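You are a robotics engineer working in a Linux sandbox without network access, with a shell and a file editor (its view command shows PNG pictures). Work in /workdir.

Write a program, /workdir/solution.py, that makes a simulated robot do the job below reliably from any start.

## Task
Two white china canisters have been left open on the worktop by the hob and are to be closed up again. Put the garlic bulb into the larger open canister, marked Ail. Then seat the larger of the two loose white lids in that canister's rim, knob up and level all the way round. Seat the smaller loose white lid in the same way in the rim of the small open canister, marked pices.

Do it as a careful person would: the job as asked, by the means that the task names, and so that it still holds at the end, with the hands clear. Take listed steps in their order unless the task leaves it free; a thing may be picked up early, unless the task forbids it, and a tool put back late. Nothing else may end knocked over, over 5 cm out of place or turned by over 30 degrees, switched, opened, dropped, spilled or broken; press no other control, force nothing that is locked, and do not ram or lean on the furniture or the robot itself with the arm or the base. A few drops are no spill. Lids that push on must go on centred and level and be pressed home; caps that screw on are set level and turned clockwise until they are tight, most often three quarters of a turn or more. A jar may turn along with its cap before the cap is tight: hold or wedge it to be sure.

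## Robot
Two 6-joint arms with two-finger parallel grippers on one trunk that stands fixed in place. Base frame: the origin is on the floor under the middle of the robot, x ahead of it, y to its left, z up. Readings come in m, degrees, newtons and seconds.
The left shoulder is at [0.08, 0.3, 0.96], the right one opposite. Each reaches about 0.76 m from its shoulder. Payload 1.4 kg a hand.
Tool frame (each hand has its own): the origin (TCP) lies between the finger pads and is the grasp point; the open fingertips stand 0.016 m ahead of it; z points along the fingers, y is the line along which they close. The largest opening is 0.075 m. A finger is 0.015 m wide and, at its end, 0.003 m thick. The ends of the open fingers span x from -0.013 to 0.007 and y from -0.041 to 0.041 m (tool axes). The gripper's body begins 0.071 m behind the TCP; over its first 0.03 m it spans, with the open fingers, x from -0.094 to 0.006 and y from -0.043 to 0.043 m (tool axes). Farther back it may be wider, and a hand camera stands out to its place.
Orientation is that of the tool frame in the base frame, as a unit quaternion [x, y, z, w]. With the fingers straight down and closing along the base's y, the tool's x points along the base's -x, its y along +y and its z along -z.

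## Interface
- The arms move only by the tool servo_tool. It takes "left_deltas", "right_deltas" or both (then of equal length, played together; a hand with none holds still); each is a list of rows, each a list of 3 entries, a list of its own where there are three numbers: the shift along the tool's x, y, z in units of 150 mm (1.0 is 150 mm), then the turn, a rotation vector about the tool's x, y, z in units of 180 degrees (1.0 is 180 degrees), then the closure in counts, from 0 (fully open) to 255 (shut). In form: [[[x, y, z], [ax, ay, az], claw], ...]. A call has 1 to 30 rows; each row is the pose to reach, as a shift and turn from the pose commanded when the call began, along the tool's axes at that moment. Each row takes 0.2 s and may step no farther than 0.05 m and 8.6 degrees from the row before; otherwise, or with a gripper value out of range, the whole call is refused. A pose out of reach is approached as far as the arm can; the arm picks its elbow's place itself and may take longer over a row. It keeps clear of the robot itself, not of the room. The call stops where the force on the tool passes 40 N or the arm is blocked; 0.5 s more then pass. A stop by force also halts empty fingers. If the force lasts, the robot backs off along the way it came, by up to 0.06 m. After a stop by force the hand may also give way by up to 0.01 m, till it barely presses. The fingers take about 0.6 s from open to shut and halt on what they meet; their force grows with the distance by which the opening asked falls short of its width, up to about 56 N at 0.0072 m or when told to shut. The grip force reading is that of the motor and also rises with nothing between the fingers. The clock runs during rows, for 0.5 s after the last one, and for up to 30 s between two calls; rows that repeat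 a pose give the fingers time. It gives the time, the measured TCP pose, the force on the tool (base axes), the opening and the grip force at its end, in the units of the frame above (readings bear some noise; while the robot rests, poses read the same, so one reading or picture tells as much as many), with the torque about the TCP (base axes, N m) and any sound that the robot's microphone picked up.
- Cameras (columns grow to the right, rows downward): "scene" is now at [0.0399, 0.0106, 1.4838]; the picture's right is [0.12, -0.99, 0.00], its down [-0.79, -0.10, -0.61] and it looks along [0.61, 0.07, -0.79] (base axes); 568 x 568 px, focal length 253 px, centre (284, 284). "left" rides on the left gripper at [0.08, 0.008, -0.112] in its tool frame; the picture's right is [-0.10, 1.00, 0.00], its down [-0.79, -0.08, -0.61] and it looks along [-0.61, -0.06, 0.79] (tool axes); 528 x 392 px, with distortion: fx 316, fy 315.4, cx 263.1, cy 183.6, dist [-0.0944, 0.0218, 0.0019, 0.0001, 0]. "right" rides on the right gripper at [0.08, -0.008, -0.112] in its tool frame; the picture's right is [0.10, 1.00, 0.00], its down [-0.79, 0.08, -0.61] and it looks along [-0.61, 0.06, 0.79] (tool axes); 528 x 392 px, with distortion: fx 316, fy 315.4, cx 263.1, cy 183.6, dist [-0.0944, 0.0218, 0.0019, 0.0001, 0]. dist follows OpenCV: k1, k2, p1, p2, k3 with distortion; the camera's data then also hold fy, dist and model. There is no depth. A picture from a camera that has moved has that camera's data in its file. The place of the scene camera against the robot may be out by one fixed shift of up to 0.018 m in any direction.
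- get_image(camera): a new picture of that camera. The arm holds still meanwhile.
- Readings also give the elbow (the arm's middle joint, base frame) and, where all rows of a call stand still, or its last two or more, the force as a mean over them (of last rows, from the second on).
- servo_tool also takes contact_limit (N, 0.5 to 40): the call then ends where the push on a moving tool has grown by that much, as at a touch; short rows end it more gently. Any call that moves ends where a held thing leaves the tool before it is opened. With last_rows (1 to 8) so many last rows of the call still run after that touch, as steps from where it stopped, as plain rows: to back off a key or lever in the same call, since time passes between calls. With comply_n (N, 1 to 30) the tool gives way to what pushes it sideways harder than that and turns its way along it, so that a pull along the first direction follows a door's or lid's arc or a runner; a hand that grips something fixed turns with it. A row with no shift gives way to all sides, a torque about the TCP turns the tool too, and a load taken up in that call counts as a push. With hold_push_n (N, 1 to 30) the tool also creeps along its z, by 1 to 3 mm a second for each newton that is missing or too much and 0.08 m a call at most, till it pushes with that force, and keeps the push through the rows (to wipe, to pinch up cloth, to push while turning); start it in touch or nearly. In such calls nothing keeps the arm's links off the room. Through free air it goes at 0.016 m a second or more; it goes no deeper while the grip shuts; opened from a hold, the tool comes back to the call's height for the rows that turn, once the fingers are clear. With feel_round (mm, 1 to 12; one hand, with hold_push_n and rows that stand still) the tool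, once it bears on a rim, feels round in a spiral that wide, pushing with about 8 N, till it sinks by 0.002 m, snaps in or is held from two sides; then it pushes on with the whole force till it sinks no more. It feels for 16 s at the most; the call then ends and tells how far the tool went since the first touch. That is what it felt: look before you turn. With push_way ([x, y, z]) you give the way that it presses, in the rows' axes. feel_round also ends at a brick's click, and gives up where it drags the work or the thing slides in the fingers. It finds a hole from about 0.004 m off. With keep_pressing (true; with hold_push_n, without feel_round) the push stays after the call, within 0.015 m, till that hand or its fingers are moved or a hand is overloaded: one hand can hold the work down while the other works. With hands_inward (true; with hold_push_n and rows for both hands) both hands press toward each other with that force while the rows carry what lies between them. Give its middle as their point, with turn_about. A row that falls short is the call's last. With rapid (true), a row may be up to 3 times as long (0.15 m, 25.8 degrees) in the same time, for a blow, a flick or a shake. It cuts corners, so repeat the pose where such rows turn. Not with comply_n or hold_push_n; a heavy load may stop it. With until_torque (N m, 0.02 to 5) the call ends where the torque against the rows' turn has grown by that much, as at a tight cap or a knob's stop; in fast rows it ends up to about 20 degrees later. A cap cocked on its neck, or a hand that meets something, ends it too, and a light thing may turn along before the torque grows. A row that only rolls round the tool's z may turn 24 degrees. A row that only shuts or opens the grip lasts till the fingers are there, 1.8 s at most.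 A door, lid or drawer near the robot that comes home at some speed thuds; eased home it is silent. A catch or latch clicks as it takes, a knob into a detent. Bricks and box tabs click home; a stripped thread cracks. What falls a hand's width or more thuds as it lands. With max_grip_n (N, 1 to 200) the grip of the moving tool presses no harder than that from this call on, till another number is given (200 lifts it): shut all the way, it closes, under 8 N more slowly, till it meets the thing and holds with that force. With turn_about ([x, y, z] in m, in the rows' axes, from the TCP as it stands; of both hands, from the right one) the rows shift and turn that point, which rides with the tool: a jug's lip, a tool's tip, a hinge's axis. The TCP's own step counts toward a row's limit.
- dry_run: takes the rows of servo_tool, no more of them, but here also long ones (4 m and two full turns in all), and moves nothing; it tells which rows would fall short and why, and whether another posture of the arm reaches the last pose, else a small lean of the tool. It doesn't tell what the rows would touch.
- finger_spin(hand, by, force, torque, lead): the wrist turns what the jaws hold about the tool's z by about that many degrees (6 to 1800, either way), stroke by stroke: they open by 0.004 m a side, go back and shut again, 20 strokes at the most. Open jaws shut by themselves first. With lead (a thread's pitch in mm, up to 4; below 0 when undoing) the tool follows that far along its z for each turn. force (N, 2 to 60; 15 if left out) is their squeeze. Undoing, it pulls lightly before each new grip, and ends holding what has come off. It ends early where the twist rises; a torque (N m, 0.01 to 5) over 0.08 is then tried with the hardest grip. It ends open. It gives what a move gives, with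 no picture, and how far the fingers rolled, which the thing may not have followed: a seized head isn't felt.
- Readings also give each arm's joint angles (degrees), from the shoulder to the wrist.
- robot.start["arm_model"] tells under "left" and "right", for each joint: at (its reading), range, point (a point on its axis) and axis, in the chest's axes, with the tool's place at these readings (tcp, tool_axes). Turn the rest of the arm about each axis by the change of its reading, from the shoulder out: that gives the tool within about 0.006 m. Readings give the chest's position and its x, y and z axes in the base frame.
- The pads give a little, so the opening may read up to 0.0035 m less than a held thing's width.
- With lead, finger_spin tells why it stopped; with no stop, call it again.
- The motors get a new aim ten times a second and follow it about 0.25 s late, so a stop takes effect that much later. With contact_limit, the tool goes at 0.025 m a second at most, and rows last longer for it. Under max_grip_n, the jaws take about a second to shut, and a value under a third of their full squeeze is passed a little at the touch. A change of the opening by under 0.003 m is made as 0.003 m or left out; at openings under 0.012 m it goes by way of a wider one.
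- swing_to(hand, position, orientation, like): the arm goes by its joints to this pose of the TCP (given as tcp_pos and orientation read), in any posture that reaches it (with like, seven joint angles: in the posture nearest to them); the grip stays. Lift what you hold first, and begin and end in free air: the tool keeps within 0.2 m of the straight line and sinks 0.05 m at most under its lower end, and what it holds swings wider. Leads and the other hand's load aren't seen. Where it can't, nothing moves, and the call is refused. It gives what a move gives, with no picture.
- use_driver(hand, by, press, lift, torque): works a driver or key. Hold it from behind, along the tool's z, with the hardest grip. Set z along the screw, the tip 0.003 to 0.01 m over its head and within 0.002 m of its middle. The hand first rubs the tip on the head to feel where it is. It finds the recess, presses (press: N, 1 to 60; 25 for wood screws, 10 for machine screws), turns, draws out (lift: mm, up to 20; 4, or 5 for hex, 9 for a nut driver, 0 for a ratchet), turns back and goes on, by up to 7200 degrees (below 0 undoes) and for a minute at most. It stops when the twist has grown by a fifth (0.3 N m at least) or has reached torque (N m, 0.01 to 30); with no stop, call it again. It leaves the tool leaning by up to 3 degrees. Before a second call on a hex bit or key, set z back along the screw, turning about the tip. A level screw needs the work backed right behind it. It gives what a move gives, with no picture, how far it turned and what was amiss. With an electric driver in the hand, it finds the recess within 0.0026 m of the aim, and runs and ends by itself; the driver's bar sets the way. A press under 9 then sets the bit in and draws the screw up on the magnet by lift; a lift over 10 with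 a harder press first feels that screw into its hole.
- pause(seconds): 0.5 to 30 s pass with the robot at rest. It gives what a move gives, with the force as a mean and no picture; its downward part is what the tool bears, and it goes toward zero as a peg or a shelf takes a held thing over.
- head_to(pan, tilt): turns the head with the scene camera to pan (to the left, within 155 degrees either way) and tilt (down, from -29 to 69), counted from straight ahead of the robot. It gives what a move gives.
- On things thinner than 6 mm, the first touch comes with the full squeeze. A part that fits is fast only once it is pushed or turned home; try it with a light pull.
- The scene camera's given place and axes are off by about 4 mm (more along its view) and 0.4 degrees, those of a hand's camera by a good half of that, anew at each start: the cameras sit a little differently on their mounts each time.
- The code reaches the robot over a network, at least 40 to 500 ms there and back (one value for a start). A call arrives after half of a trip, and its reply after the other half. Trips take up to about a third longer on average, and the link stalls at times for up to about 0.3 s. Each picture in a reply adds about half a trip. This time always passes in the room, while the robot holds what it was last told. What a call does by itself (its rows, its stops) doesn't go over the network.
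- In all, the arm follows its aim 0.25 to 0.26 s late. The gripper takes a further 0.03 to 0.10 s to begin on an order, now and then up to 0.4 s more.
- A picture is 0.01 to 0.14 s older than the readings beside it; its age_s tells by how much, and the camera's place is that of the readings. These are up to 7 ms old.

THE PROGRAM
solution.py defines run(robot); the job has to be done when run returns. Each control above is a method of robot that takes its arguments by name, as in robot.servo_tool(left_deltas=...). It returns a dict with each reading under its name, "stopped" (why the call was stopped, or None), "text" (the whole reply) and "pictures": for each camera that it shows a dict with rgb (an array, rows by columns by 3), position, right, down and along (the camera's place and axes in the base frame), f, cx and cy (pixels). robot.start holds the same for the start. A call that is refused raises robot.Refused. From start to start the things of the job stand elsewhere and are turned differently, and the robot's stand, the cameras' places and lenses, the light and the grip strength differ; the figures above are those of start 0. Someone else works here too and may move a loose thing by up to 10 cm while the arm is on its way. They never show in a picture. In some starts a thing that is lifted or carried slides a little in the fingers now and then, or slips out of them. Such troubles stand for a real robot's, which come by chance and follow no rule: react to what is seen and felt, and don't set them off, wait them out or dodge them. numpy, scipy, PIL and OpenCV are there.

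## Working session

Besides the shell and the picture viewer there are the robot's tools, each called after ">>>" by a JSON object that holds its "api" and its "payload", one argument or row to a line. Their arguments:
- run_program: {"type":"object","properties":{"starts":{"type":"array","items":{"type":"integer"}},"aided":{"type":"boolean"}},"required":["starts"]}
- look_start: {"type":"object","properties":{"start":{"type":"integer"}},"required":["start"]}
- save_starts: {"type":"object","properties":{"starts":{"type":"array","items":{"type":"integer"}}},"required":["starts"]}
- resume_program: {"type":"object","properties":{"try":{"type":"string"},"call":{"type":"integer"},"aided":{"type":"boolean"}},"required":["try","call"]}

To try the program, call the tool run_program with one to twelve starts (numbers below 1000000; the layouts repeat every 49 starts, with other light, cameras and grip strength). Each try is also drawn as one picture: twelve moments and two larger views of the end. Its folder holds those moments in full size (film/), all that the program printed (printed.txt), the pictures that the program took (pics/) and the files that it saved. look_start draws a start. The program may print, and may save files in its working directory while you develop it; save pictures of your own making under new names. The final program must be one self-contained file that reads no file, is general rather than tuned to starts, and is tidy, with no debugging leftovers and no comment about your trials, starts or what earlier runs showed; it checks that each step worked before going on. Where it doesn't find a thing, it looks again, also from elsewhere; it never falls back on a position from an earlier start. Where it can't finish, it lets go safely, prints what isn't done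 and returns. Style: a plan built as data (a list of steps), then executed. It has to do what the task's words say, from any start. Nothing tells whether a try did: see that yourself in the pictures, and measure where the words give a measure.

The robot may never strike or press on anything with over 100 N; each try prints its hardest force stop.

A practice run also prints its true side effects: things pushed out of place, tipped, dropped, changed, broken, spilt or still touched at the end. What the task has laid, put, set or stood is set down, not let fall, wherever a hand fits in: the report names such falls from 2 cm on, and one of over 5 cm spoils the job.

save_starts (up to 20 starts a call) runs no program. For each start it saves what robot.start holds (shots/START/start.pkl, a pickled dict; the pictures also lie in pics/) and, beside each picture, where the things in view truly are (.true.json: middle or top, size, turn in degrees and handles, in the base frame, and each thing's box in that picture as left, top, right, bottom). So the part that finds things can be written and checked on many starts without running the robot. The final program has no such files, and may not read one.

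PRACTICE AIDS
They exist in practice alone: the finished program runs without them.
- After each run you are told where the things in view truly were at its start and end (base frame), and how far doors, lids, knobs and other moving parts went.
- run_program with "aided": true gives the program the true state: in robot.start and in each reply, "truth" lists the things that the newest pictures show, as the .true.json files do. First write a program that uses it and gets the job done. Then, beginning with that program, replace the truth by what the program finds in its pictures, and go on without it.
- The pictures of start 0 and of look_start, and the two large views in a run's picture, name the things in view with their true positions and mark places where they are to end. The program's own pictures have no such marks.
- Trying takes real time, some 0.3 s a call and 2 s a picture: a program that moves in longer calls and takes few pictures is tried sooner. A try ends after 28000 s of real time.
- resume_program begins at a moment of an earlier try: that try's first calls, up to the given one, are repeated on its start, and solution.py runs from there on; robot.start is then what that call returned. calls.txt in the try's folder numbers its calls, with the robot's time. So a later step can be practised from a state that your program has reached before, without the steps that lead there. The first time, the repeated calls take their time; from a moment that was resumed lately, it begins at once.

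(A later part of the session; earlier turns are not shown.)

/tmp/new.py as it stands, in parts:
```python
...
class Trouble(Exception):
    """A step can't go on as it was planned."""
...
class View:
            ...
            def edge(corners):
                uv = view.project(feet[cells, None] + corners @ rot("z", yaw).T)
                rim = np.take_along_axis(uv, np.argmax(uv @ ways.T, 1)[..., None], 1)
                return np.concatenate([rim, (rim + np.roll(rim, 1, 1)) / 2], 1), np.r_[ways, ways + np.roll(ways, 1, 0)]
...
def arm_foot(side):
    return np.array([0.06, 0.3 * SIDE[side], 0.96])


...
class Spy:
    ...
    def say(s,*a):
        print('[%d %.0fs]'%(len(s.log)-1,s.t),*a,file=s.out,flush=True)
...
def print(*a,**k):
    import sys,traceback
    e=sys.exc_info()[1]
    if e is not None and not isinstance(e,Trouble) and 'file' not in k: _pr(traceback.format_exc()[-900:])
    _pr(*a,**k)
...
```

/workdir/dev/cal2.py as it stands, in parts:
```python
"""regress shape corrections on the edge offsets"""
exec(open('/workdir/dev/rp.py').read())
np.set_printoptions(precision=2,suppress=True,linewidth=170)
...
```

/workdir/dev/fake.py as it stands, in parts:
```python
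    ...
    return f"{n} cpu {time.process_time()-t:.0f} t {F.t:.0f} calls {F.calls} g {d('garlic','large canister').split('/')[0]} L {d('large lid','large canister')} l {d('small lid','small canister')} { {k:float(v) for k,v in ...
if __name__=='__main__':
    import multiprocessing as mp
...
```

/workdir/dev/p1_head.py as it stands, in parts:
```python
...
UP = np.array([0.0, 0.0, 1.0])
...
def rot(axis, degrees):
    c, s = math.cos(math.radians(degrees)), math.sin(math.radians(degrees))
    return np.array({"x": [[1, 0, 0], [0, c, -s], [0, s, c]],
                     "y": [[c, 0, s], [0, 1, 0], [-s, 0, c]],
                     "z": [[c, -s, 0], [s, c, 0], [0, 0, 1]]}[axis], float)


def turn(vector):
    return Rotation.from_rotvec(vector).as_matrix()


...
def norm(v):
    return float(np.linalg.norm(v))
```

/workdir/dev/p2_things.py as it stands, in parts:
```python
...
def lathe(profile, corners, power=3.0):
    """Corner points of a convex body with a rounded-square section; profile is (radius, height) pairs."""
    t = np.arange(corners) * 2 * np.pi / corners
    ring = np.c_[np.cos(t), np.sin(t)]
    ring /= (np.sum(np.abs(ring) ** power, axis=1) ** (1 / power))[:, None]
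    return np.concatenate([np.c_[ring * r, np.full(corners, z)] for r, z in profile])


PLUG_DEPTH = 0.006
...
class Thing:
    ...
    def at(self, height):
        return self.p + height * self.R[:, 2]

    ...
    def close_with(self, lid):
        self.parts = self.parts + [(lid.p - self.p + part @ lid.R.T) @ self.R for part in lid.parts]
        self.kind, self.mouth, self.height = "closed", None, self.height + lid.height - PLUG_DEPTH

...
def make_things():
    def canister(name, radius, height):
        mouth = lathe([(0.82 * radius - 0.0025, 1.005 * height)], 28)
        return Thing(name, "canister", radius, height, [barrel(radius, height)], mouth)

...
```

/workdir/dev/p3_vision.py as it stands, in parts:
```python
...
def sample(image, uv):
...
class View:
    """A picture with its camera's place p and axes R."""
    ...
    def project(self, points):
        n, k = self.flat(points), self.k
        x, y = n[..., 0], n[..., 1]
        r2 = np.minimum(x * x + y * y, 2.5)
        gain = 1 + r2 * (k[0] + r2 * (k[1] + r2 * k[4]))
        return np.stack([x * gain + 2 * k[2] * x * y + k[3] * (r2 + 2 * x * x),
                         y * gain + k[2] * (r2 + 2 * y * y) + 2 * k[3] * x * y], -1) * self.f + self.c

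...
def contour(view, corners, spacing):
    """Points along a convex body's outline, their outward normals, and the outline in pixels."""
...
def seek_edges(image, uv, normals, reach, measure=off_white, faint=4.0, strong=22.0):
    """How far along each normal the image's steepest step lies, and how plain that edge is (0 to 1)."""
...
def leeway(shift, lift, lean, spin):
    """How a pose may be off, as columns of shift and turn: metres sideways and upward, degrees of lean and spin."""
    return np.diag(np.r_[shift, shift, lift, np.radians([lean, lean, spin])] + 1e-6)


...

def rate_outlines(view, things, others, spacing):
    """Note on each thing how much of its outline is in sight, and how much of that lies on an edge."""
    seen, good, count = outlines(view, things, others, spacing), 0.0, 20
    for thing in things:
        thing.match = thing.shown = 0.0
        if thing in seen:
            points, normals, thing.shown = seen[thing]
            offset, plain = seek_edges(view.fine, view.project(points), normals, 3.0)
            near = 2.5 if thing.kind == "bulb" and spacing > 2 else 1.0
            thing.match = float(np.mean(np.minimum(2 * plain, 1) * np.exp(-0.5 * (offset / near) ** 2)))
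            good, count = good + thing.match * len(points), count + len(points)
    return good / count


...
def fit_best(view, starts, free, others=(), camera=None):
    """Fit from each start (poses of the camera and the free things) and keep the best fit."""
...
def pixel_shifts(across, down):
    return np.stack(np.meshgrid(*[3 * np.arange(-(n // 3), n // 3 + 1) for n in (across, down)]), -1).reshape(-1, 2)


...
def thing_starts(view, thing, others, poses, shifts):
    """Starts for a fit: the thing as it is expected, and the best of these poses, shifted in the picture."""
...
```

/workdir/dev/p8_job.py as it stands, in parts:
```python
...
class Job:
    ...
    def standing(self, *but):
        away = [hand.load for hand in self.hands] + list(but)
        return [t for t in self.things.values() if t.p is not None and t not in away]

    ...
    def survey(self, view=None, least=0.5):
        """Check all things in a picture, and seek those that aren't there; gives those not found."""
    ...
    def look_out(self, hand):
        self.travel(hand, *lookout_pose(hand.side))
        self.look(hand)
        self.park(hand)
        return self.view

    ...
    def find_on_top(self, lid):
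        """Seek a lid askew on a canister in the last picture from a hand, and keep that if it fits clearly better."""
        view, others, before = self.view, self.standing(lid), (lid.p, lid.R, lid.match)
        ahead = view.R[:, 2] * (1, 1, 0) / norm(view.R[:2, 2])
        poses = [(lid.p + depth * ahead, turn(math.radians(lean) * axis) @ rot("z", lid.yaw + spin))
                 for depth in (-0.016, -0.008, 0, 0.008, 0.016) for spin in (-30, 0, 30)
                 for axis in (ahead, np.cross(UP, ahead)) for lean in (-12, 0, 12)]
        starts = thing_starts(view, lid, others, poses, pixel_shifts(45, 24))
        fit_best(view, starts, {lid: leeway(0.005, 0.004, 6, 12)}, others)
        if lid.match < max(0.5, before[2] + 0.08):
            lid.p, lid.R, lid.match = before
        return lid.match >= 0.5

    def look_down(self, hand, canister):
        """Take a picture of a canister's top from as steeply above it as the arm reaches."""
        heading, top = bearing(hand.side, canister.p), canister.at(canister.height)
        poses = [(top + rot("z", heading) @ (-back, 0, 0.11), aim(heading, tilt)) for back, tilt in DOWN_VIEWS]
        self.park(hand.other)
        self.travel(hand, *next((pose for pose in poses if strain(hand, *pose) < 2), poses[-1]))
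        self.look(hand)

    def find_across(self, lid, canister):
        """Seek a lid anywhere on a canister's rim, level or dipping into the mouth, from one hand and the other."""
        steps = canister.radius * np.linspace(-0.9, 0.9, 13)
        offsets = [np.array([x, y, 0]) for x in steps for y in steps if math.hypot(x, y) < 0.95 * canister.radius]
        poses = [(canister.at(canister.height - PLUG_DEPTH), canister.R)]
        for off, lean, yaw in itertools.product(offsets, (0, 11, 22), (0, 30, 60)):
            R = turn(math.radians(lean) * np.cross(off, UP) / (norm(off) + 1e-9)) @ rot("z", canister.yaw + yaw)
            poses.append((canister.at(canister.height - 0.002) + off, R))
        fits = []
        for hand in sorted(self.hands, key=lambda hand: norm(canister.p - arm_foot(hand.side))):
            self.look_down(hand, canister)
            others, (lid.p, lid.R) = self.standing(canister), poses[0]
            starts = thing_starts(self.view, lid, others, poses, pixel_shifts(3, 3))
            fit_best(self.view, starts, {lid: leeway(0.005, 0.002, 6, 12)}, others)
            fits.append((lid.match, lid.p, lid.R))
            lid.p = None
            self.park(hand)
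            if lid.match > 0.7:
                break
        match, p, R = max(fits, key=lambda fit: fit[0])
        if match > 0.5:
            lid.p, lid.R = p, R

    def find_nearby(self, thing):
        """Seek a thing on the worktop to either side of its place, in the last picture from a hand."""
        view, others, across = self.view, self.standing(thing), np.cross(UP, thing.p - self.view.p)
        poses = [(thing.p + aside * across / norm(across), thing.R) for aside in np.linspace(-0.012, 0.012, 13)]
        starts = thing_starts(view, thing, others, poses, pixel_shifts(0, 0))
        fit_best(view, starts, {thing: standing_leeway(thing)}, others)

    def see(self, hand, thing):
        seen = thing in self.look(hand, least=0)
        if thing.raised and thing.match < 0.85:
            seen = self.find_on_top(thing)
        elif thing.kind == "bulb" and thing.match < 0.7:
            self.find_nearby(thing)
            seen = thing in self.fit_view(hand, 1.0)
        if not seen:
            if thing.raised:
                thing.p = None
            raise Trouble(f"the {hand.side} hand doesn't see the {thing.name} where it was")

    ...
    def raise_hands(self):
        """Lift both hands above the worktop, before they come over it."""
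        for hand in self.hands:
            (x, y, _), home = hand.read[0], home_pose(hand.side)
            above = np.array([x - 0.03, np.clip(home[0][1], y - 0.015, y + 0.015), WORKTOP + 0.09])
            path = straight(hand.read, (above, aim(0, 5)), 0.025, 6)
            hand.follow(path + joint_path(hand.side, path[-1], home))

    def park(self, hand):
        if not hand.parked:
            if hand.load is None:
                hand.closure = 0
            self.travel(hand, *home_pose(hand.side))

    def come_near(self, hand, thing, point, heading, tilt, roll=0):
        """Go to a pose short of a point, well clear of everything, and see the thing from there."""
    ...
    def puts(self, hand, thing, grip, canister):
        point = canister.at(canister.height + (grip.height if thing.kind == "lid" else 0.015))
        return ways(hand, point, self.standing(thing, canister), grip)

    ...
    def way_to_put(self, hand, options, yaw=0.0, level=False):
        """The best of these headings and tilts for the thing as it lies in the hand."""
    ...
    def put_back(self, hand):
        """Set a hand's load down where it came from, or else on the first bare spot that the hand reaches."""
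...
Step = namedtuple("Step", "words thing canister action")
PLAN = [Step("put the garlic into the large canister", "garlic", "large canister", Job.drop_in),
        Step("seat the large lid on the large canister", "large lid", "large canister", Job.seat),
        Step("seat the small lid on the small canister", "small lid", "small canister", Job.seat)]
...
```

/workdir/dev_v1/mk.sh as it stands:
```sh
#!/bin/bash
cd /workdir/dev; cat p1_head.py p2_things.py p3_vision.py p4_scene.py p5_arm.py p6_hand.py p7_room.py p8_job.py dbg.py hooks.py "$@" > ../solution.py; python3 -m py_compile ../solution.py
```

View /tmp/m5.png

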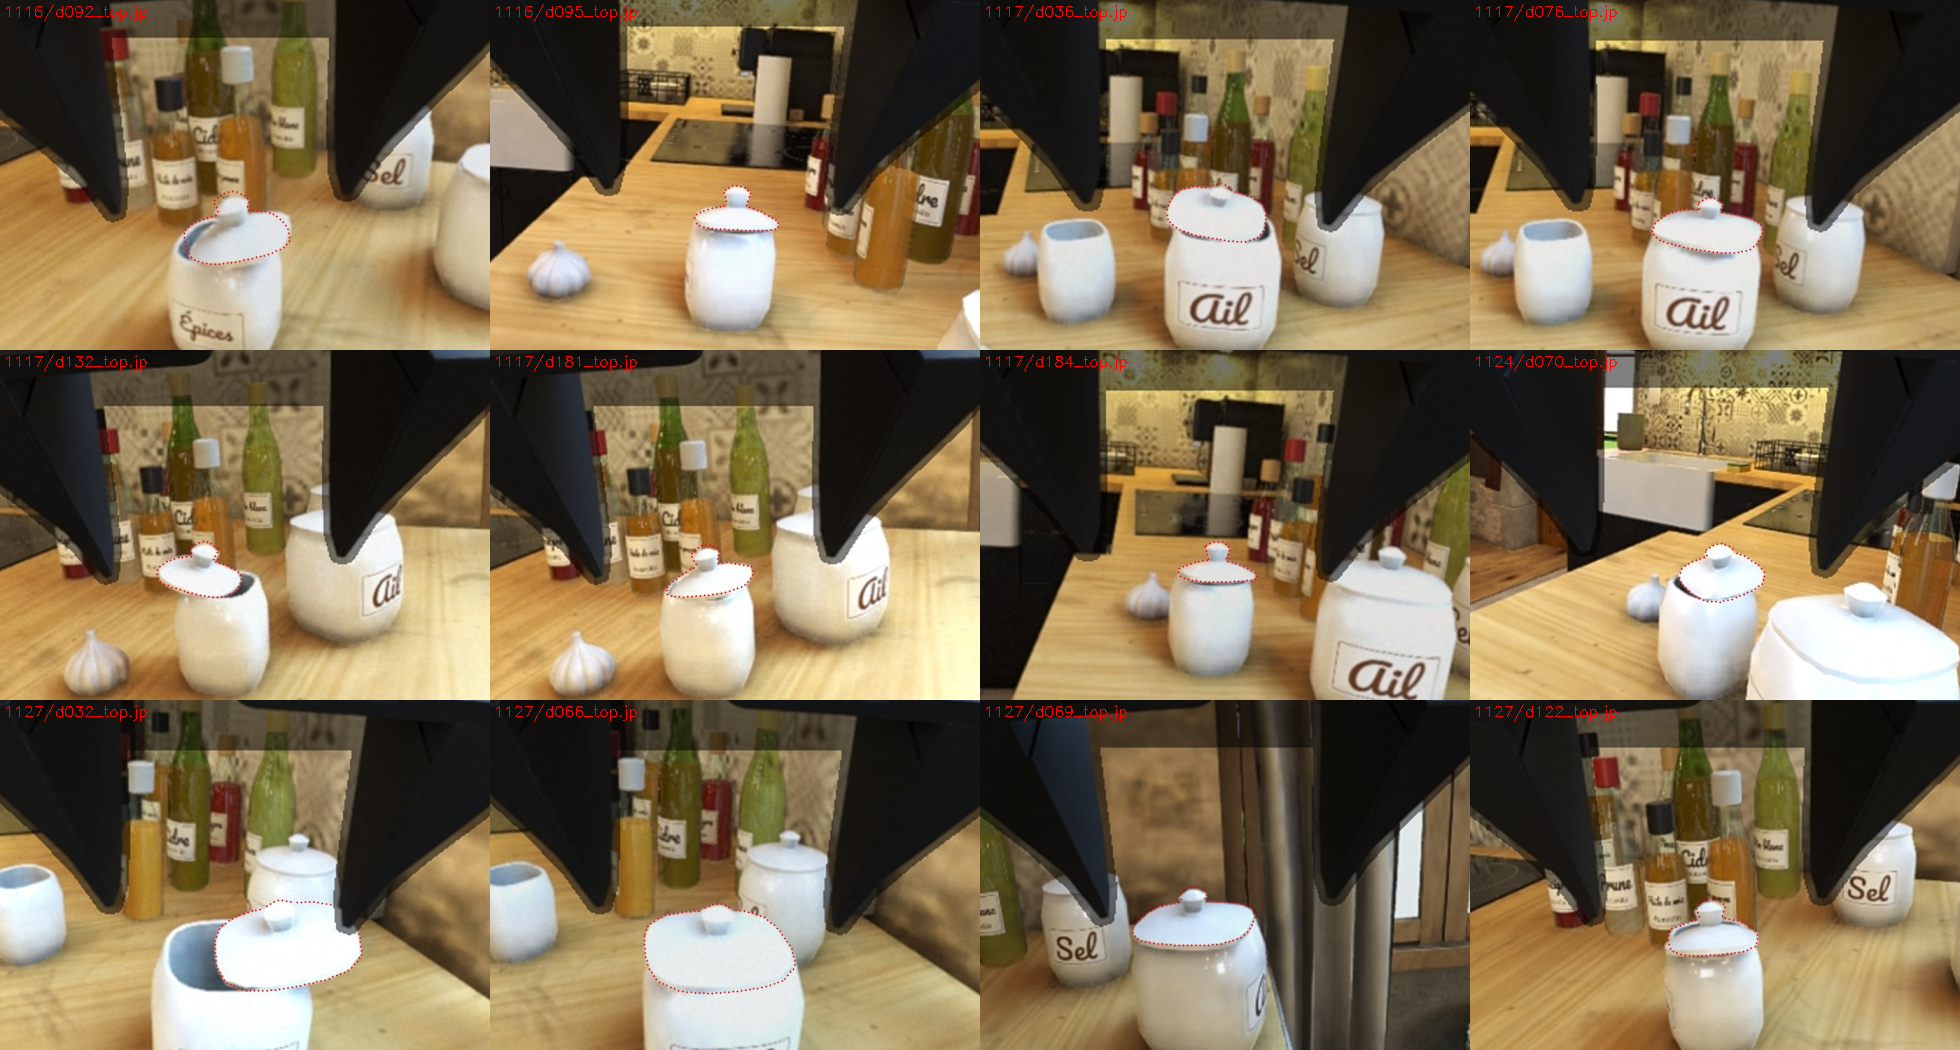

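```bash
cd /workdir && cat > dev/x8.py <<'E'

# practice only: pictures of empty canisters from above
def _run(robot):
    j=Job(robot);j.raise_hands();j.survey();n=0
    for h in j.hands: j.look_out(h)
    for h in j.hands:
        for k in ('large','small'):
            c=j.things[k+' canister'];j.look_down(h,c);n+=1
            pickle.dump((j.view.rgb.astype(np.uint8),{k:v for k,v in j.view.__dict__.items() if k in('p','R','f','c','k','open')},{k:(t.p,t.R,t.kind) for k,t in j.things.items()},k+' lid',None,None),open('top%03d.pkl'%n,'wb'))
        j.park(h)
E
dev/mk.sh x8.py
cat > /tmp/e/top.py <<'E'
import sys,glob,pickle,time,numpy as np
exec(''.join(open('/workdir/dev/'+f).read() for f in 'p1_head.py p2_things.py p3_vision.py p4_scene.py p5_arm.py p6_hand.py p7_room.py p8_job.py'.split()))
np.set_printoptions(precision=0,suppress=True)
def load(f):
    rgb,v,T,name,x,y=pickle.load(open(f,'rb'))
    view=View(dict(rgb=rgb,position=v['p'],right=v['R'][:,0],down=v['R'][:,1],along=v['R'][:,2],f=v['f'][0],fy=v['f'][1],cx=v['c'][0],cy=v['c'][1],dist=v['k']));view.open=v['open']
    j=Job.__new__(Job);j.things=make_things();j.hands=[];j.view=view;j.left_over={};j.stowed=[]
    for k,t in j.things.items(): t.p,t.R=T[k][:2]
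    if T['large canister'][2]=='closed':
        c,l=j.things['large canister'],j.things['large lid'];l.p,l.R=c.at(c.height-PLUG_DEPTH),c.R;c.close_with(l);l.p=None
    return j,j.things[name],j.things[name.replace('lid','canister')],x,y
def search(j,lid,canister):
    steps = canister.radius * np.linspace(-0.9, 0.9, 13)
    offsets = [np.array([x, y, 0]) for x in steps for y in steps if math.hypot(x, y) < 0.95 * canister.radius]
    poses = [(canister.at(canister.height - PLUG_DEPTH), canister.R)]
    for off, lean, yaw in itertools.product(offsets, (0, 11, 22), (0, 30, 60)):
        R = turn(math.radians(lean) * np.cross(off, UP) / (norm(off) + 1e-9)) @ rot("z", canister.yaw + yaw)
        poses.append((canister.at(canister.height - 0.002) + off, R))
    lid.p=None;others=j.standing(canister);lid.p,lid.R=poses[0]
    fit_best(j.view,thing_starts(j.view,lid,others,poses,pixel_shifts(3,3)),{lid:leeway(0.005,0.002,6,12)},others)
def one(f):
    j,lid,c,x,y=load(f);lid.p=None;v=j.view
    rate_outlines(v,[c],j.standing(c),4);cm=c.match
    P,N,_=contour(v,c.p+c.mouth@c.R.T,3);o,pl=seek_edges(v.fine,v.project(P),-N,3.0);mm=np.mean(np.minimum(2*pl,1)*np.exp(-.5*(o/1.5)**2))
    search(j,lid,c)
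    rim=v.project(lid.p+lathe([(.45*lid.radius,.0175),(.7*lid.radius,.014)],16)@lid.R.T);b=sample(v.fine[...,2],rim)
    return '%s %s %s lid %.2f can %.2f mouth %.2f dome %.2f'%(f.split('start')[-1][:-4],lid.name[0],'EMPTY' if x is None else 'on   ',lid.match,cm,mm,np.percentile(b,25)/np.percentile(b,90))+('' if x is None else ' err %s'%((lid.at(.0185)-c.at(c.height/2)-np.array(x['centre'])+y['centre'])*1000))
if __name__=='__main__':
    import multiprocessing as mp
    cv2.setNumThreads(1)
    with mp.Pool(2) as P:
        for r in P.imap(one,sorted(sum([glob.glob('/workdir/runs/%s*/top*.pkl'%a) for a in sys.argv[1:]],[]))): print(r,flush=True)
E
```

```text
(no output)
```

>>> {"api": "run_program", "payload": {
  "starts": [1104,1112,1117,1127,1131,1140],
  "aided": true
}}

```text
start 1104: the program ran to its end; ended at 64 s after 19 calls; force stops 0; side effects: none; picture: runs/051_start1104/film.png
truly, at the start (base frame, m): garlic bulb middle [0.542, 0.315, 0.926], turned -122.0 degrees; garlic canister middle [0.528, -0.122, 0.955], turned 144.0 degrees; garlic canister lid middle [0.448, -0.009, 0.918], turned 48.0 degrees; spice canister lid middle [0.391, 0.186, 0.918], turned 175.0 degrees; spice canister middle [0.619, 0.046, 0.944], turned 158.0 degrees; dishwasher program dial middle [0.459, -0.102, 0.777], turned to 0.0 degrees (shut 0.0, open 240.0); dishwasher power button middle [0.423, -0.053, 0.771], slid to -0.0 (shut 0.0, open 0.002); dishwasher start button middle [0.664, -0.294, 0.771], slid to -0.0 (shut 0.0, open 0.002); salt canister middle [0.77, -0.091, 0.955], turned -135.0 degrees; salt canister lid middle [0.77, -0.091, 1.022], turned -135.0 degrees
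truly, at the end (base frame, m): garlic bulb middle [0.542, 0.315, 0.926], turned -122.0 degrees; garlic canister middle [0.528, -0.122, 0.955], turned 144.0 degrees; garlic canister lid middle [0.448, -0.009, 0.918], turned 48.0 degrees; spice canister lid middle [0.391, 0.186, 0.918], turned 175.0 degrees; spice canister middle [0.619, 0.046, 0.944], turned 158.0 degrees
truly, parts that move: dishwasher program dial turns from 0 (shut) to 240 (open) degrees: 0 at the start, 0 to 0 on the way, 0 at the end; dishwasher power button slides from 0 (shut) to 2 (open) mm: -0 at the start, -0 to -0 on the way, -0 at the end; dishwasher start button slides from 0 (shut) to 2 (open) mm: -0 at the start, -0 to -0 on the way, -0 at the end

start 1112: the program ran to its end; ended at 60 s after 19 calls; force stops 0; side effects: none; picture: runs/051_start1112/film.png
truly, at the start (base frame, m): garlic bulb middle [0.758, 0.056, 0.926], turned 88.0 degrees; garlic canister middle [0.6, -0.193, 0.955], turned -104.0 degrees; garlic canister lid middle [0.475, -0.003, 0.918], turned 23.0 degrees; spice canister lid middle [0.387, 0.156, 0.918], turned 66.0 degrees; spice canister middle [0.625, -0.007, 0.944], turned -143.0 degrees; dishwasher start button middle [0.362, -0.377, 0.771], slid to -0.0 (shut 0.0, open 0.002); dishwasher program dial middle [0.353, -0.097, 0.777], turned to 0.0 degrees (shut 0.0, open 240.0); salt canister middle [0.629, -0.35, 0.955], turned -180.0 degrees; salt canister lid middle [0.629, -0.35, 1.022], turned -180.0 degrees
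truly, at the end (base frame, m): garlic bulb middle [0.758, 0.056, 0.926], turned 88.0 degrees; garlic canister middle [0.6, -0.193, 0.955], turned -104.0 degrees; garlic canister lid middle [0.475, -0.003, 0.918], turned 23.0 degrees; spice canister lid middle [0.387, 0.156, 0.918], turned 66.0 degrees; spice canister middle [0.625, -0.007, 0.944], turned -143.0 degrees; dishwasher program dial middle [0.353, -0.097, 0.777], turned to 0.0 degrees (shut 0.0, open 240.0); salt canister lid middle [0.629, -0.35, 1.022], turned -180.0 degrees; salt canister middle [0.629, -0.35, 0.955], turned -180.0 degrees
truly, parts that move: dishwasher start button slides from 0 (shut) to 2 (open) mm: -0 at the start, -0 to -0 on the way, -0 at the end; dishwasher program dial turns from 0 (shut) to 240 (open) degrees: 0 at the start, 0 to 0 on the way, 0 at the end

start 1117: the program ran to its end; ended at 59 s after 19 calls; force stops 0; side effects: none; picture: runs/051_start1117/film.png
truly, at the start (base frame, m): garlic bulb middle [0.738, 0.221, 0.926], turned 164.0 degrees; garlic canister middle [0.745, -0.042, 0.955], turned -70.0 degrees; garlic canister lid middle [0.521, -0.049, 0.918], turned 83.0 degrees; spice canister lid middle [0.56, 0.124, 0.918], turned -147.0 degrees; spice canister middle [0.705, 0.11, 0.944], turned 52.0 degrees; dishwasher program dial middle [0.601, -0.173, 0.777], turned to 0.0 degrees (shut 0.0, open 240.0)
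truly, at the end (base frame, m): garlic bulb middle [0.738, 0.221, 0.926], turned 164.0 degrees; garlic canister middle [0.745, -0.042, 0.955], turned -70.0 degrees; garlic canister lid middle [0.521, -0.049, 0.918], turned 83.0 degrees; spice canister lid middle [0.56, 0.124, 0.918], turned -147.0 degrees; spice canister middle [0.705, 0.11, 0.944], turned 52.0 degrees
truly, parts that move: dishwasher program dial turns from 0 (shut) to 240 (open) degrees: 0 at the start, 0 to 0 on the way, 0 at the end; dishwasher power button slides from 0 (shut) to 2 (open) mm: -0 at the start, -0 to -0 on the way, -0 at the end

start 1127: the program ran to its end; ended at 63 s after 19 calls; force stops 0; side effects: none; picture: runs/051_start1127/film.png
truly, at the start (base frame, m): garlic bulb middle [0.583, 0.235, 0.926], turned -77.0 degrees; garlic canister middle [0.579, -0.145, 0.955], turned -61.0 degrees; garlic canister lid middle [0.442, 0.001, 0.918], turned -134.0 degrees; spice canister lid middle [0.338, 0.148, 0.918], turned 153.0 degrees; spice canister middle [0.648, 0.124, 0.944], turned 166.0 degrees; dishwasher program dial middle [0.459, -0.102, 0.777], turned to 0.0 degrees (shut 0.0, open 240.0); dishwasher power button middle [0.423, -0.053, 0.771], slid to -0.0 (shut 0.0, open 0.002); salt canister middle [0.778, -0.141, 0.955], turned -135.0 degrees; salt canister lid middle [0.778, -0.141, 1.022], turned -135.0 degrees
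truly, at the end (base frame, m): garlic bulb middle [0.583, 0.235, 0.926], turned -77.0 degrees; garlic canister middle [0.579, -0.145, 0.955], turned -61.0 degrees; garlic canister lid middle [0.442, 0.001, 0.918], turned -134.0 degrees; spice canister lid middle [0.338, 0.148, 0.918], turned 153.0 degrees; spice canister middle [0.648, 0.124, 0.944], turned 166.0 degrees
truly, parts that move: dishwasher program dial turns from 0 (shut) to 240 (open) degrees: 0 at the start, 0 to 0 on the way, 0 at the end; dishwasher power button slides from 0 (shut) to 2 (open) mm: -0 at the start, -0 to -0 on the way, -0 at the end; dishwasher start button slides from 0 (shut) to 2 (open) mm: -0 at the start, -0 to -0 on the way, -0 at the end

start 1131: the program ran to its end; ended at 60 s after 19 calls; force stops 0; side effects: none; picture: runs/051_start1131/film.png
truly, at the start (base frame, m): garlic bulb middle [0.646, 0.266, 0.926], turned -118.0 degrees; garlic canister middle [0.646, -0.103, 0.955], turned 69.0 degrees; garlic canister lid middle [0.497, 0.001, 0.918], turned 97.0 degrees; spice canister lid middle [0.472, 0.271, 0.918], turned 71.0 degrees; spice canister middle [0.636, 0.081, 0.944], turned -115.0 degrees; dishwasher program dial middle [0.495, -0.067, 0.777], turned to 0.0 degrees (shut 0.0, open 240.0); dishwasher power button middle [0.459, -0.018, 0.771], slid to -0.0 (shut 0.0, open 0.002); dishwasher start button middle [0.699, -0.258, 0.771], slid to -0.0 (shut 0.0, open 0.002)
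truly, at the end (base frame, m): garlic bulb middle [0.646, 0.266, 0.926], turned -118.0 degrees; garlic canister middle [0.646, -0.103, 0.955], turned 69.0 degrees; garlic canister lid middle [0.497, 0.001, 0.918], turned 97.0 degrees; spice canister lid middle [0.472, 0.271, 0.918], turned 71.0 degrees; spice canister middle [0.636, 0.081, 0.944], turned -115.0 degrees
truly, parts that move: dishwasher program dial turns from 0 (shut) to 240 (open) degrees: 0 at the start, 0 to 0 on the way, 0 at the end; dishwasher power button slides from 0 (shut) to 2 (open) mm: -0 at the start, -0 to -0 on the way, -0 at the end; dishwasher start button slides from 0 (shut) to 2 (open) mm: -0 at the start, -0 to -0 on the way, -0 at the end

start 1140: the program ran to its end; ended at 60 s after 19 calls; force stops 0; side effects: none; picture: runs/051_start1140/film.png
truly, at the start (base frame, m): garlic bulb middle [0.638, 0.313, 0.926], turned -154.0 degrees; garlic canister middle [0.643, -0.152, 0.955], turned -145.0 degrees; garlic canister lid middle [0.507, -0.039, 0.918], turned -108.0 degrees; spice canister lid middle [0.496, 0.156, 0.918], turned 58.0 degrees; spice canister middle [0.626, 0.109, 0.944], turned -65.0 degrees; dishwasher program dial middle [0.53, -0.102, 0.777], turned to 0.0 degrees (shut 0.0, open 240.0); dishwasher power button middle [0.494, -0.053, 0.771], slid to -0.0 (shut 0.0, open 0.002); salt canister middle [0.814, -0.176, 0.955], turned -135.0 degrees
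truly, at the end (base frame, m): garlic bulb middle [0.638, 0.313, 0.926], turned -154.0 degrees; garlic canister middle [0.643, -0.152, 0.955], turned -145.0 degrees; garlic canister lid middle [0.507, -0.039, 0.918], turned -108.0 degrees; spice canister lid middle [0.496, 0.156, 0.918], turned 58.0 degrees; spice canister middle [0.626, 0.109, 0.944], turned -65.0 degrees
truly, parts that move: dishwasher program dial turns from 0 (shut) to 240 (open) degrees: 0 at the start, 0 to 0 on the way, 0 at the end; dishwasher power button slides from 0 (shut) to 2 (open) mm: -0 at the start, -0 to -0 on the way, -0 at the end; dishwasher start button slides from 0 (shut) to 2 (open) mm: -0 at the start, -0 to -0 on the way, -0 at the end
```

```bash
cd /workdir && python3 /tmp/e/top.py 050 051
```

```text
1104/top031 l on    lid 0.63 can 0.67 mouth 0.47 dome 0.99 err [ 0. -0. -0.]
1104/top034 l on    lid 0.88 can 0.56 mouth 0.54 dome 0.92 err [-2.  2.  3.]
1104/top102 s on    lid 0.80 can 0.61 mouth 0.56 dome 0.73 err [-1.  1.  0.]
1112/top037 l on    lid 0.81 can 0.61 mouth 0.49 dome 0.86 err [ 4.  1. -2.]
1112/top090 s on    lid 0.62 can 0.71 mouth 0.53 dome 0.77 err [10.  6. -3.]
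1112/top093 s on    lid 0.79 can 0.71 mouth 0.56 dome 0.84 err [-4.  2.  2.]
1116/top034 l on    lid 0.96 can 0.67 mouth 0.58 dome 1.00 err [1. 1. 1.]
1116/top092 s on    lid 0.55 can 0.61 mouth 0.40 dome 0.67 err [-1.  2.  4.]
1116/top095 s on    lid 0.88 can 0.78 mouth 0.73 dome 0.76 err [ 0.  0. -0.]
1117/top036 l on    lid 0.73 can 0.57 mouth 0.32 dome 0.99 err [ 2. -0. -0.]
1117/top076 l on    lid 0.74 can 0.63 mouth 0.34 dome 0.79 err [ 0. -1. -1.]
1117/top132 s on    lid 0.72 can 0.70 mouth 0.60 dome 0.76 err [-5.  1.  2.]
1117/top181 s on    lid 0.68 can 0.66 mouth 0.43 dome 0.62 err [-9.  4.  5.]
1117/top184 s on    lid 0.89 can 0.67 mouth 0.58 dome 0.72 err [-6. -4.  1.]
1124/top070 s on    lid 0.80 can 0.58 mouth 0.42 dome 0.97 err [ 8.  2. -3.]
1127/top032 l on    lid 0.77 can 0.72 mouth 0.56 dome 1.00 err [ 0. -0.  1.]
1127/top066 l on    lid 0.56 can 0.39 mouth 0.05 dome 0.99 err [-1. -1.  1.]
1127/top069 l on    lid 0.85 can 0.57 mouth 0.36 dome 0.73 err [ 2. -3. -1.]
1127/top122 s on    lid 0.73 can 0.70 mouth 0.55 dome 0.67 err [10. -3. -3.]
1104/top001 l EMPTY lid 0.62 can 0.72 mouth 0.72 dome 0.74
1104/top002 s EMPTY lid 0.60 can 0.79 mouth 0.79 dome 0.70
1104/top003 l EMPTY lid 0.61 can 0.77 mouth 0.63 dome 0.80
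1104/top004 s EMPTY lid 0.56 can 0.85 mouth 0.77 dome 0.76
1112/top001 l EMPTY lid 0.69 can 0.88 mouth 0.86 dome 0.83
1112/top002 s EMPTY lid 0.54 can 0.86 mouth 0.78 dome 0.77
1112/top003 l EMPTY lid 0.52 can 0.89 mouth 0.83 dome 0.81
1112/top004 s EMPTY lid 0.44 can 0.89 mouth 0.86 dome 0.73
1117/top001 l EMPTY lid 0.82 can 0.77 mouth 0.79 dome 0.65
1117/top002 s EMPTY lid 0.57 can 0.84 mouth 0.79 dome 0.63
1117/top003 l EMPTY lid 0.71 can 0.85 mouth 0.84 dome 0.77
1117/top004 s EMPTY lid 0.52 can 0.89 mouth 0.87 dome 0.70
1127/top001 l EMPTY lid 0.61 can 0.83 mouth 0.89 dome 0.64
1127/top002 s EMPTY lid 0.59 can 0.86 mouth 0.85 dome 0.65
1127/top003 l EMPTY lid 0.64 can 0.84 mouth 0.77 dome 0.81
1127/top004 s EMPTY lid 0.53 can 0.90 mouth 0.86 dome 0.79
1131/top001 l EMPTY lid 0.70 can 0.90 mouth 0.89 dome 0.74
1131/top002 s EMPTY lid 0.67 can 0.86 mouth 0.89 dome 0.63
1131/top003 l EMPTY lid 0.51 can 0.84 mouth 0.82 dome 0.78
1131/top004 s EMPTY lid 0.61 can 0.87 mouth 0.86 dome 0.66
1140/top001 l EMPTY lid 0.66 can 0.82 mouth 0.86 dome 0.61
1140/top002 s EMPTY lid 0.58 can 0.83 mouth 0.81 dome 0.68
1140/top003 l EMPTY lid 0.66 can 0.82 mouth 0.81 dome 0.76
1140/top004 s EMPTY lid 0.54 can 0.87 mouth 0.84 dome 0.77
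```

```bash
cd /workdir && python3 - <<'E'
def edit(p,pairs):
    s=open(p).read()
    for a,b in pairs:
        if isinstance(a,tuple): a=s[s.index(a[0]):s.index(a[1])]
        assert s.count(a)==1,(s.count(a),a)
        s=s.replace(a,b)
    open(p,'w').write(s)
edit('dev/p3_vision.py',[
('def rate_outlines(view, things, others, spacing):','''def edge_match(view, points, normals, near):
    """The share of outline points that lie within about so many pixels of a plain edge."""
    offset, plain = seek_edges(view.fine, view.project(points), normals, 3.0)
    return float(np.mean(np.minimum(2 * plain, 1) * np.exp(-0.5 * (offset / near) ** 2)))


def mouth_match(view, canister):
    """How plainly a picture shows a canister's whole mouth."""
    points, normals, _ = contour(view, canister.p + canister.mouth @ canister.R.T, 3)
    return edge_match(view, points, -normals, 1.5)


def rate_outlines(view, things, others, spacing):'''),
('''            offset, plain = seek_edges(view.fine, view.project(points), normals, 3.0)
            near = 2.5 if thing.kind == "bulb" and spacing > 2 else 1.0
            thing.match = float(np.mean(np.minimum(2 * plain, 1) * np.exp(-0.5 * (offset / near) ** 2)))
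''','''            thing.match = edge_match(view, points, normals, 2.5 if thing.kind == "bulb" and spacing > 2 else 1.0)
''')])
edit('dev/p8_job.py',[
(('    def find_across(self','    def find_nearby(self'),'''    def find_across(self, lid, canister):
        """Seek a lid anywhere on a canister's rim; it is there if it explains the pictures better than an open mouth."""
        steps = canister.radius * np.linspace(-0.9, 0.9, 13)
        offsets = [np.array([x, y, 0]) for x in steps for y in steps if math.hypot(x, y) < 0.95 * canister.radius]
        fits = []
        for hand in sorted(self.hands, key=lambda hand: norm(canister.p - arm_foot(hand.side))):
            self.look_down(hand, canister)
            others, rim = self.standing(canister), canister.at(canister.height - 0.002)
            dipping = [(rim + off, turn(math.radians(lean) * np.cross(off, UP) / (norm(off) + 1e-9)) @ rot("z", yaw))
                       for off in offsets for lean in (0, 11, 22) for yaw in canister.yaw + np.array([0, 30, 60])]
            lid.p, lid.R = canister.at(canister.height - PLUG_DEPTH), canister.R
            starts = thing_starts(self.view, lid, others, dipping, pixel_shifts(3, 3))
            fit_best(self.view, starts, {lid: leeway(0.005, 0.002, 6, 12)}, others)
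            lead = lid.match - max(0.44, mouth_match(self.view, canister))
            fits.append((lead, lid.p, lid.R))
            lid.p = None
            self.park(hand)
            if lead > 0.25:
                break
        if np.mean([fit[0] for fit in fits]) > 0.06:
            _, lid.p, lid.R = max(fits, key=lambda fit: fit[0])

'''),
('''            if thing.raised:
                thing.p = None
            raise Trouble(f"the {hand.side} hand doesn't see''','''            raise Trouble(f"the {hand.side} hand doesn't see'''),
('''        lid.p = None
        self.stowed.append(lid)
''','''        lid.p = None
        self.left_over.pop(lid, None)
        self.stowed.append(lid)
'''),
])
E
cat >> dev/x7.py <<'E'
# in odd starts the first lid is let go beside the canister instead
_lo2=lo
def lo2(j,h,lid,can):
    if lid.name in _done or not os.environ.get('X',int(can.p[0]*1e5)%3==0): return _lo2(j,h,lid,can)
    _done.add(lid.name);way=j.way_to_put(h,j.puts(h,lid,h.grip,can),can.yaw)
    j.come_near(h,can,can.at(can.height+.045),*way);j.put_back(h);lid.p=None;j.left_over[lid]=can
    j.find_across(lid,can);G.say('ONTOP test on an empty canister:',lid.p)
    raise Trouble('test: beside')
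import os
Job.lay_on=lo2
E
dev/mk.sh x7.py
```

```text
(no output)
```

>>> {"api": "run_program", "payload": {
  "starts": [1130,1133,1136,1139,1142,1145,1148,1151],
  "aided": true
}}

```text
start 1130: the program ran to its end; ended at 345 s after 157 calls; force stops 0; side effects: none; picture: runs/052_start1130/film.png
truly, at the start (base frame, m): garlic bulb middle [0.572, 0.384, 0.926], turned -100.0 degrees; garlic canister middle [0.627, -0.016, 0.955], turned -164.0 degrees; garlic canister lid middle [0.515, 0.126, 0.918], turned -142.0 degrees; spice canister lid middle [0.479, 0.323, 0.918], turned -147.0 degrees; spice canister middle [0.616, 0.237, 0.944], turned -38.0 degrees; dishwasher program dial middle [0.459, -0.031, 0.777], turned to 0.0 degrees (shut 0.0, open 240.0); dishwasher start button middle [0.664, -0.223, 0.771], slid to -0.0 (shut 0.0, open 0.002)
truly, at the end (base frame, m): garlic bulb middle [0.572, 0.384, 0.926], turned -100.0 degrees; garlic canister middle [0.627, -0.016, 0.955], turned -163.0 degrees; garlic canister lid middle [0.627, -0.017, 1.022], turned -164.0 degrees; spice canister lid middle [0.616, 0.236, 1.0], turned -128.0 degrees; spice canister middle [0.616, 0.237, 0.944], turned -38.0 degrees
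truly, parts that move: dishwasher program dial turns from 0 (shut) to 240 (open) degrees: 0 at the start, 0 to 0 on the way, 0 at the end; dishwasher start button slides from 0 (shut) to 2 (open) mm: -0 at the start, -0 to -0 on the way, -0 at the end; dishwasher power button slides from 0 (shut) to 2 (open) mm: -0 at the start, -0 to -0 on the way, -0 at the end
seat the large lid on the large canister: test: askew
seat the large lid on the large canister: the large lid isn't seated true
seat the small lid on the small canister: test: beside

start 1133: the program ran to its end; ended at 357 s after 130 calls; force stops 0; side effects: none; picture: runs/052_start1133/film.png
truly, at the start (base frame, m): garlic bulb middle [0.636, 0.27, 0.926], turned -131.0 degrees; garlic canister middle [0.663, -0.188, 0.955], turned 11.0 degrees; garlic canister lid middle [0.605, -0.022, 0.918], turned -57.0 degrees; spice canister lid middle [0.473, 0.009, 0.918], turned -96.0 degrees; spice canister middle [0.685, 0.067, 0.944], turned 50.0 degrees; dishwasher program dial middle [0.53, -0.102, 0.777], turned to 0.0 degrees (shut 0.0, open 240.0); dishwasher power button middle [0.494, -0.053, 0.771], slid to -0.0 (shut 0.0, open 0.002)
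truly, at the end (base frame, m): garlic bulb middle [0.636, 0.27, 0.926], turned -131.0 degrees; garlic canister middle [0.663, -0.188, 0.955], turned 11.0 degrees; garlic canister lid middle [0.663, -0.191, 1.022], turned -80.0 degrees; spice canister lid middle [0.684, 0.067, 1.0], turned -130.0 degrees; spice canister middle [0.685, 0.067, 0.944], turned 49.0 degrees
truly, parts that move: dishwasher program dial turns from 0 (shut) to 240 (open) degrees: 0 at the start, 0 to 0 on the way, 0 at the end; dishwasher power button slides from 0 (shut) to 2 (open) mm: -0 at the start, -0 to -0 on the way, -0 at the end; dishwasher start button slides from 0 (shut) to 2 (open) mm: -0 at the start, -0 to -0 on the way, -0 at the end
seat the large lid on the large canister: test: askew
seat the small lid on the small canister: the left hand doesn't see the small lid where it was
seat the small lid on the small canister: test: askew

start 1136: the program ran to its end; ended at 369 s after 170 calls; force stops 0; side effects: none; picture: runs/052_start1136/film.png
truly, at the start (base frame, m): garlic bulb middle [0.501, 0.144, 0.926], turned -162.0 degrees; garlic canister middle [0.632, -0.209, 0.955], turned 140.0 degrees; garlic canister lid middle [0.571, -0.049, 0.918], turned -148.0 degrees; spice canister lid middle [0.368, 0.124, 0.918], turned 116.0 degrees; spice canister middle [0.636, 0.057, 0.944], turned -147.0 degrees; dishwasher program dial middle [0.459, -0.102, 0.777], turned to 0.0 degrees (shut 0.0, open 240.0); dishwasher power button middle [0.423, -0.053, 0.771], slid to -0.0 (shut 0.0, open 0.002); dishwasher start button middle [0.664, -0.294, 0.771], slid to -0.0 (shut 0.0, open 0.002); salt canister middle [0.759, -0.161, 0.955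], turned -135.0 degrees; salt canister lid middle [0.759, -0.161, 1.022], turned -135.0 degrees
truly, at the end (base frame, m): garlic bulb middle [0.501, 0.144, 0.926], turned -162.0 degrees; garlic canister middle [0.632, -0.209, 0.955], turned 140.0 degrees; garlic canister lid middle [0.631, -0.209, 1.022], turned -131.0 degrees; spice canister lid middle [0.634, 0.058, 1.0], turned 122.0 degrees; spice canister middle [0.636, 0.057, 0.944], turned -147.0 degrees
truly, parts that move: dishwasher program dial turns from 0 (shut) to 240 (open) degrees: 0 at the start, 0 to 0 on the way, 0 at the end; dishwasher power button slides from 0 (shut) to 2 (open) mm: -0 at the start, -0 to -0 on the way, -0 at the end; dishwasher start button slides from 0 (shut) to 2 (open) mm: -0 at the start, -0 to -0 on the way, -0 at the end
seat the large lid on the large canister: test: askew
seat the small lid on the small canister: test: beside
seat the small lid on the small canister: the small lid isn't seated true

start 1139: the program ran to its end; ended at 411 s after 167 calls; force stops 0; side effects: none; picture: runs/052_start1139/film.png
truly, at the start (base frame, m): garlic bulb middle [0.511, 0.344, 0.926], turned -38.0 degrees; garlic canister middle [0.564, -0.001, 0.955], turned 145.0 degrees; garlic canister lid middle [0.442, 0.093, 0.918], turned 147.0 degrees; spice canister lid middle [0.35, 0.163, 0.918], turned 113.0 degrees; spice canister middle [0.565, 0.238, 0.944], turned 31.0 degrees; dishwasher program dial middle [0.459, -0.031, 0.777], turned to 0.0 degrees (shut 0.0, open 240.0); dishwasher start button middle [0.664, -0.223, 0.771], slid to -0.0 (shut 0.0, open 0.002); bottle of apple juice middle [0.738, 0.202, 1.0], turned -164.0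 degrees; bottle of walnut oil middle [0.783, 0.264, 0.985], turned -110.0 degrees
truly, at the end (base frame, m): garlic bulb middle [0.511, 0.344, 0.926], turned -38.0 degrees; garlic canister middle [0.563, -0.001, 0.955], turned 145.0 degrees; garlic canister lid middle [0.563, -0.001, 1.022], turned 138.0 degrees; spice canister lid middle [0.564, 0.238, 1.0], turned 123.0 degrees; spice canister middle [0.565, 0.239, 0.944], turned 32.0 degrees
truly, parts that move: dishwasher program dial turns from 0 (shut) to 240 (open) degrees: 0 at the start, 0 to 0 on the way, 0 at the end; dishwasher start button slides from 0 (shut) to 2 (open) mm: -0 at the start, -0 to -0 on the way, -0 at the end; dishwasher power button slides from 0 (shut) to 2 (open) mm: -0 at the start, -0 to -0 on the way, -0 at the end
seat the large lid on the large canister: test: askew
seat the small lid on the small canister: test: askew
seat the small lid on the small canister: the small lid isn't seated true

start 1142: the program ran to its end; ended at 323 s after 129 calls; force stops 0; side effects: none; picture: runs/052_start1142/film.png
truly, at the start (base frame, m): garlic bulb middle [0.669, 0.086, 0.926], turned -113.0 degrees; garlic canister middle [0.505, -0.148, 0.955], turned -87.0 degrees; garlic canister lid middle [0.539, 0.007, 0.918], turned 84.0 degrees; spice canister lid middle [0.41, 0.143, 0.918], turned 159.0 degrees; spice canister middle [0.648, -0.024, 0.944], turned 1.0 degrees; dishwasher start button middle [0.362, -0.377, 0.771], slid to -0.0 (shut 0.0, open 0.002); salt canister middle [0.58, -0.315, 0.955], turned -180.0 degrees; dishwasher program dial middle [0.353, -0.097, 0.777], turned to 0.0 degrees (shut 0.0, open 240.0); salt canister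 lid middle [0.58, -0.315, 1.022], turned -180.0 degrees; bottle of white wine middle [0.714, -0.355, 1.035], turned 161.0 degrees
truly, at the end (base frame, m): garlic bulb middle [0.669, 0.086, 0.926], turned -113.0 degrees; garlic canister middle [0.505, -0.148, 0.955], turned -87.0 degrees; garlic canister lid middle [0.504, -0.148, 1.022], turned 93.0 degrees; spice canister lid middle [0.644, -0.024, 1.0], turned -179.0 degrees; spice canister middle [0.648, -0.024, 0.944], turned 1.0 degrees; salt canister lid middle [0.58, -0.315, 1.022], turned -180.0 degrees; salt canister middle [0.58, -0.315, 0.955], turned -180.0 degrees; dishwasher program dial middle [0.353, -0.097, 0.777], turned to 0.0 degrees (shut 0.0, open 240.0)
truly, parts that move: dishwasher start button slides from 0 (shut) to 2 (open) mm: -0 at the start, -0 to -0 on the way, -0 at the end; dishwasher program dial turns from 0 (shut) to 240 (open) degrees: 0 at the start, 0 to 0 on the way, 0 at the end; dishwasher power button slides from 0 (shut) to 2 (open) mm: -0 at the start, -0 to -0 on the way, -0 at the end
seat the large lid on the large canister: test: askew
seat the small lid on the small canister: the right hand doesn't see the small lid where it was
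seat the small lid on the small canister: test: askew

start 1145: the program ran to its end; ended at 453 s after 161 calls; force stops 0; side effects: spice canister lid was dropped, not set down; picture: runs/052_start1145/film.png
truly, at the start (base frame, m): garlic bulb middle [0.49, 0.228, 0.926], turned -153.0 degrees; garlic canister middle [0.574, -0.027, 0.955], turned -68.0 degrees; garlic canister lid middle [0.445, 0.049, 0.918], turned -45.0 degrees; spice canister lid middle [0.383, 0.14, 0.918], turned -179.0 degrees; spice canister middle [0.602, 0.148, 0.944], turned 84.0 degrees; dishwasher program dial middle [0.459, -0.102, 0.777], turned to 0.0 degrees (shut 0.0, open 240.0); dishwasher power button middle [0.423, -0.053, 0.771], slid to -0.0 (shut 0.0, open 0.002); salt canister middle [0.75, -0.071, 0.955], turned -135.0 degrees; salt canister lid middle [0.75, -0.071, 1.022], turned -135.0 degrees
truly, at the end (base frame, m): garlic bulb middle [0.49, 0.228, 0.926], turned -153.0 degrees; garlic canister middle [0.576, -0.029, 0.955], turned -64.0 degrees; garlic canister lid middle [0.578, -0.029, 1.022], turned -65.0 degrees; spice canister lid middle [0.513, 0.038, 0.919], turned 61.0 degrees; spice canister middle [0.602, 0.148, 0.944], turned 84.0 degrees
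truly, parts that move: dishwasher program dial turns from 0 (shut) to 240 (open) degrees: 0 at the start, 0 to 0 on the way, 0 at the end; dishwasher power button slides from 0 (shut) to 2 (open) mm: -0 at the start, -0 to -0 on the way, -0 at the end; dishwasher start button slides from 0 (shut) to 2 (open) mm: -0 at the start, -0 to -0 on the way, -0 at the end
seat the large lid on the large canister: test: askew
seat the large lid on the large canister: the right hand doesn't get into place at the large canister
seat the small lid on the small canister: test: askew
seat the small lid on the small canister: no hand can bring the small lid to the small canister
seat the small lid on the small canister: no hand can bring the small lid to the small canister
seat the small lid on the small canister: no hand can bring the small lid to the small canister
Not done: seat the small lid on the small canister

start 1148: the program ran to its end; ended at 340 s after 157 calls; force stops 0; side effects: none; picture: runs/052_start1148/film.png
truly, at the start (base frame, m): garlic bulb middle [0.718, 0.258, 0.926], turned -160.0 degrees; garlic canister middle [0.677, -0.006, 0.955], turned -38.0 degrees; garlic canister lid middle [0.489, 0.019, 0.918], turned -48.0 degrees; spice canister lid middle [0.461, 0.17, 0.918], turned 38.0 degrees; spice canister middle [0.602, 0.098, 0.944], turned 47.0 degrees; dishwasher program dial middle [0.53, -0.102, 0.777], turned to 0.0 degrees (shut 0.0, open 240.0); dishwasher power button middle [0.494, -0.053, 0.771], slid to -0.0 (shut 0.0, open 0.002)
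truly, at the end (base frame, m): garlic bulb middle [0.718, 0.258, 0.926], turned -160.0 degrees; garlic canister middle [0.677, -0.006, 0.955], turned -38.0 degrees; garlic canister lid middle [0.678, -0.007, 1.022], turned -38.0 degrees; spice canister lid middle [0.6, 0.099, 1.0], turned 49.0 degrees; spice canister middle [0.602, 0.098, 0.944], turned 47.0 degrees
truly, parts that move: dishwasher program dial turns from 0 (shut) to 240 (open) degrees: 0 at the start, 0 to 0 on the way, 0 at the end; dishwasher power button slides from 0 (shut) to 2 (open) mm: -0 at the start, -0 to -0 on the way, -0 at the end
seat the large lid on the large canister: the large lid slipped out of the right hand
seat the large lid on the large canister: test: beside
seat the small lid on the small canister: test: beside

start 1151: the program ran to its end; ended at 316 s after 142 calls; force stops 0; side effects: none; picture: runs/052_start1151/film.png
truly, at the start (base frame, m): garlic bulb middle [0.71, 0.288, 0.926], turned -54.0 degrees; garlic canister middle [0.72, -0.076, 0.955], turned 41.0 degrees; garlic canister lid middle [0.495, 0.034, 0.918], turned -166.0 degrees; spice canister lid middle [0.555, 0.169, 0.918], turned 11.0 degrees; spice canister middle [0.738, 0.095, 0.944], turned -53.0 degrees; dishwasher program dial middle [0.53, -0.102, 0.777], turned to 0.0 degrees (shut 0.0, open 240.0); dishwasher power button middle [0.494, -0.053, 0.771], slid to -0.0 (shut 0.0, open 0.002)
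truly, at the end (base frame, m): garlic bulb middle [0.71, 0.288, 0.926], turned -54.0 degrees; garlic canister middle [0.72, -0.076, 0.955], turned 41.0 degrees; garlic canister lid middle [0.718, -0.076, 1.022], turned 131.0 degrees; spice canister lid middle [0.742, 0.094, 1.0], turned 35.0 degrees; spice canister middle [0.738, 0.095, 0.944], turned -53.0 degrees
truly, parts that move: dishwasher program dial turns from 0 (shut) to 240 (open) degrees: 0 at the start, 0 to 0 on the way, 0 at the end; dishwasher power button slides from 0 (shut) to 2 (open) mm: -0 at the start, -0 to -0 on the way, -0 at the end; dishwasher start button slides from 0 (shut) to 2 (open) mm: -0 at the start, -0 to -0 on the way, -0 at the end
seat the large lid on the large canister: the large lid slipped out of the right hand
seat the small lid on the small canister: the left hand doesn't see the small lid where it was
seat the small lid on the small canister: test: beside
seat the small lid on the small canister: the small lid slipped out of the left hand
```

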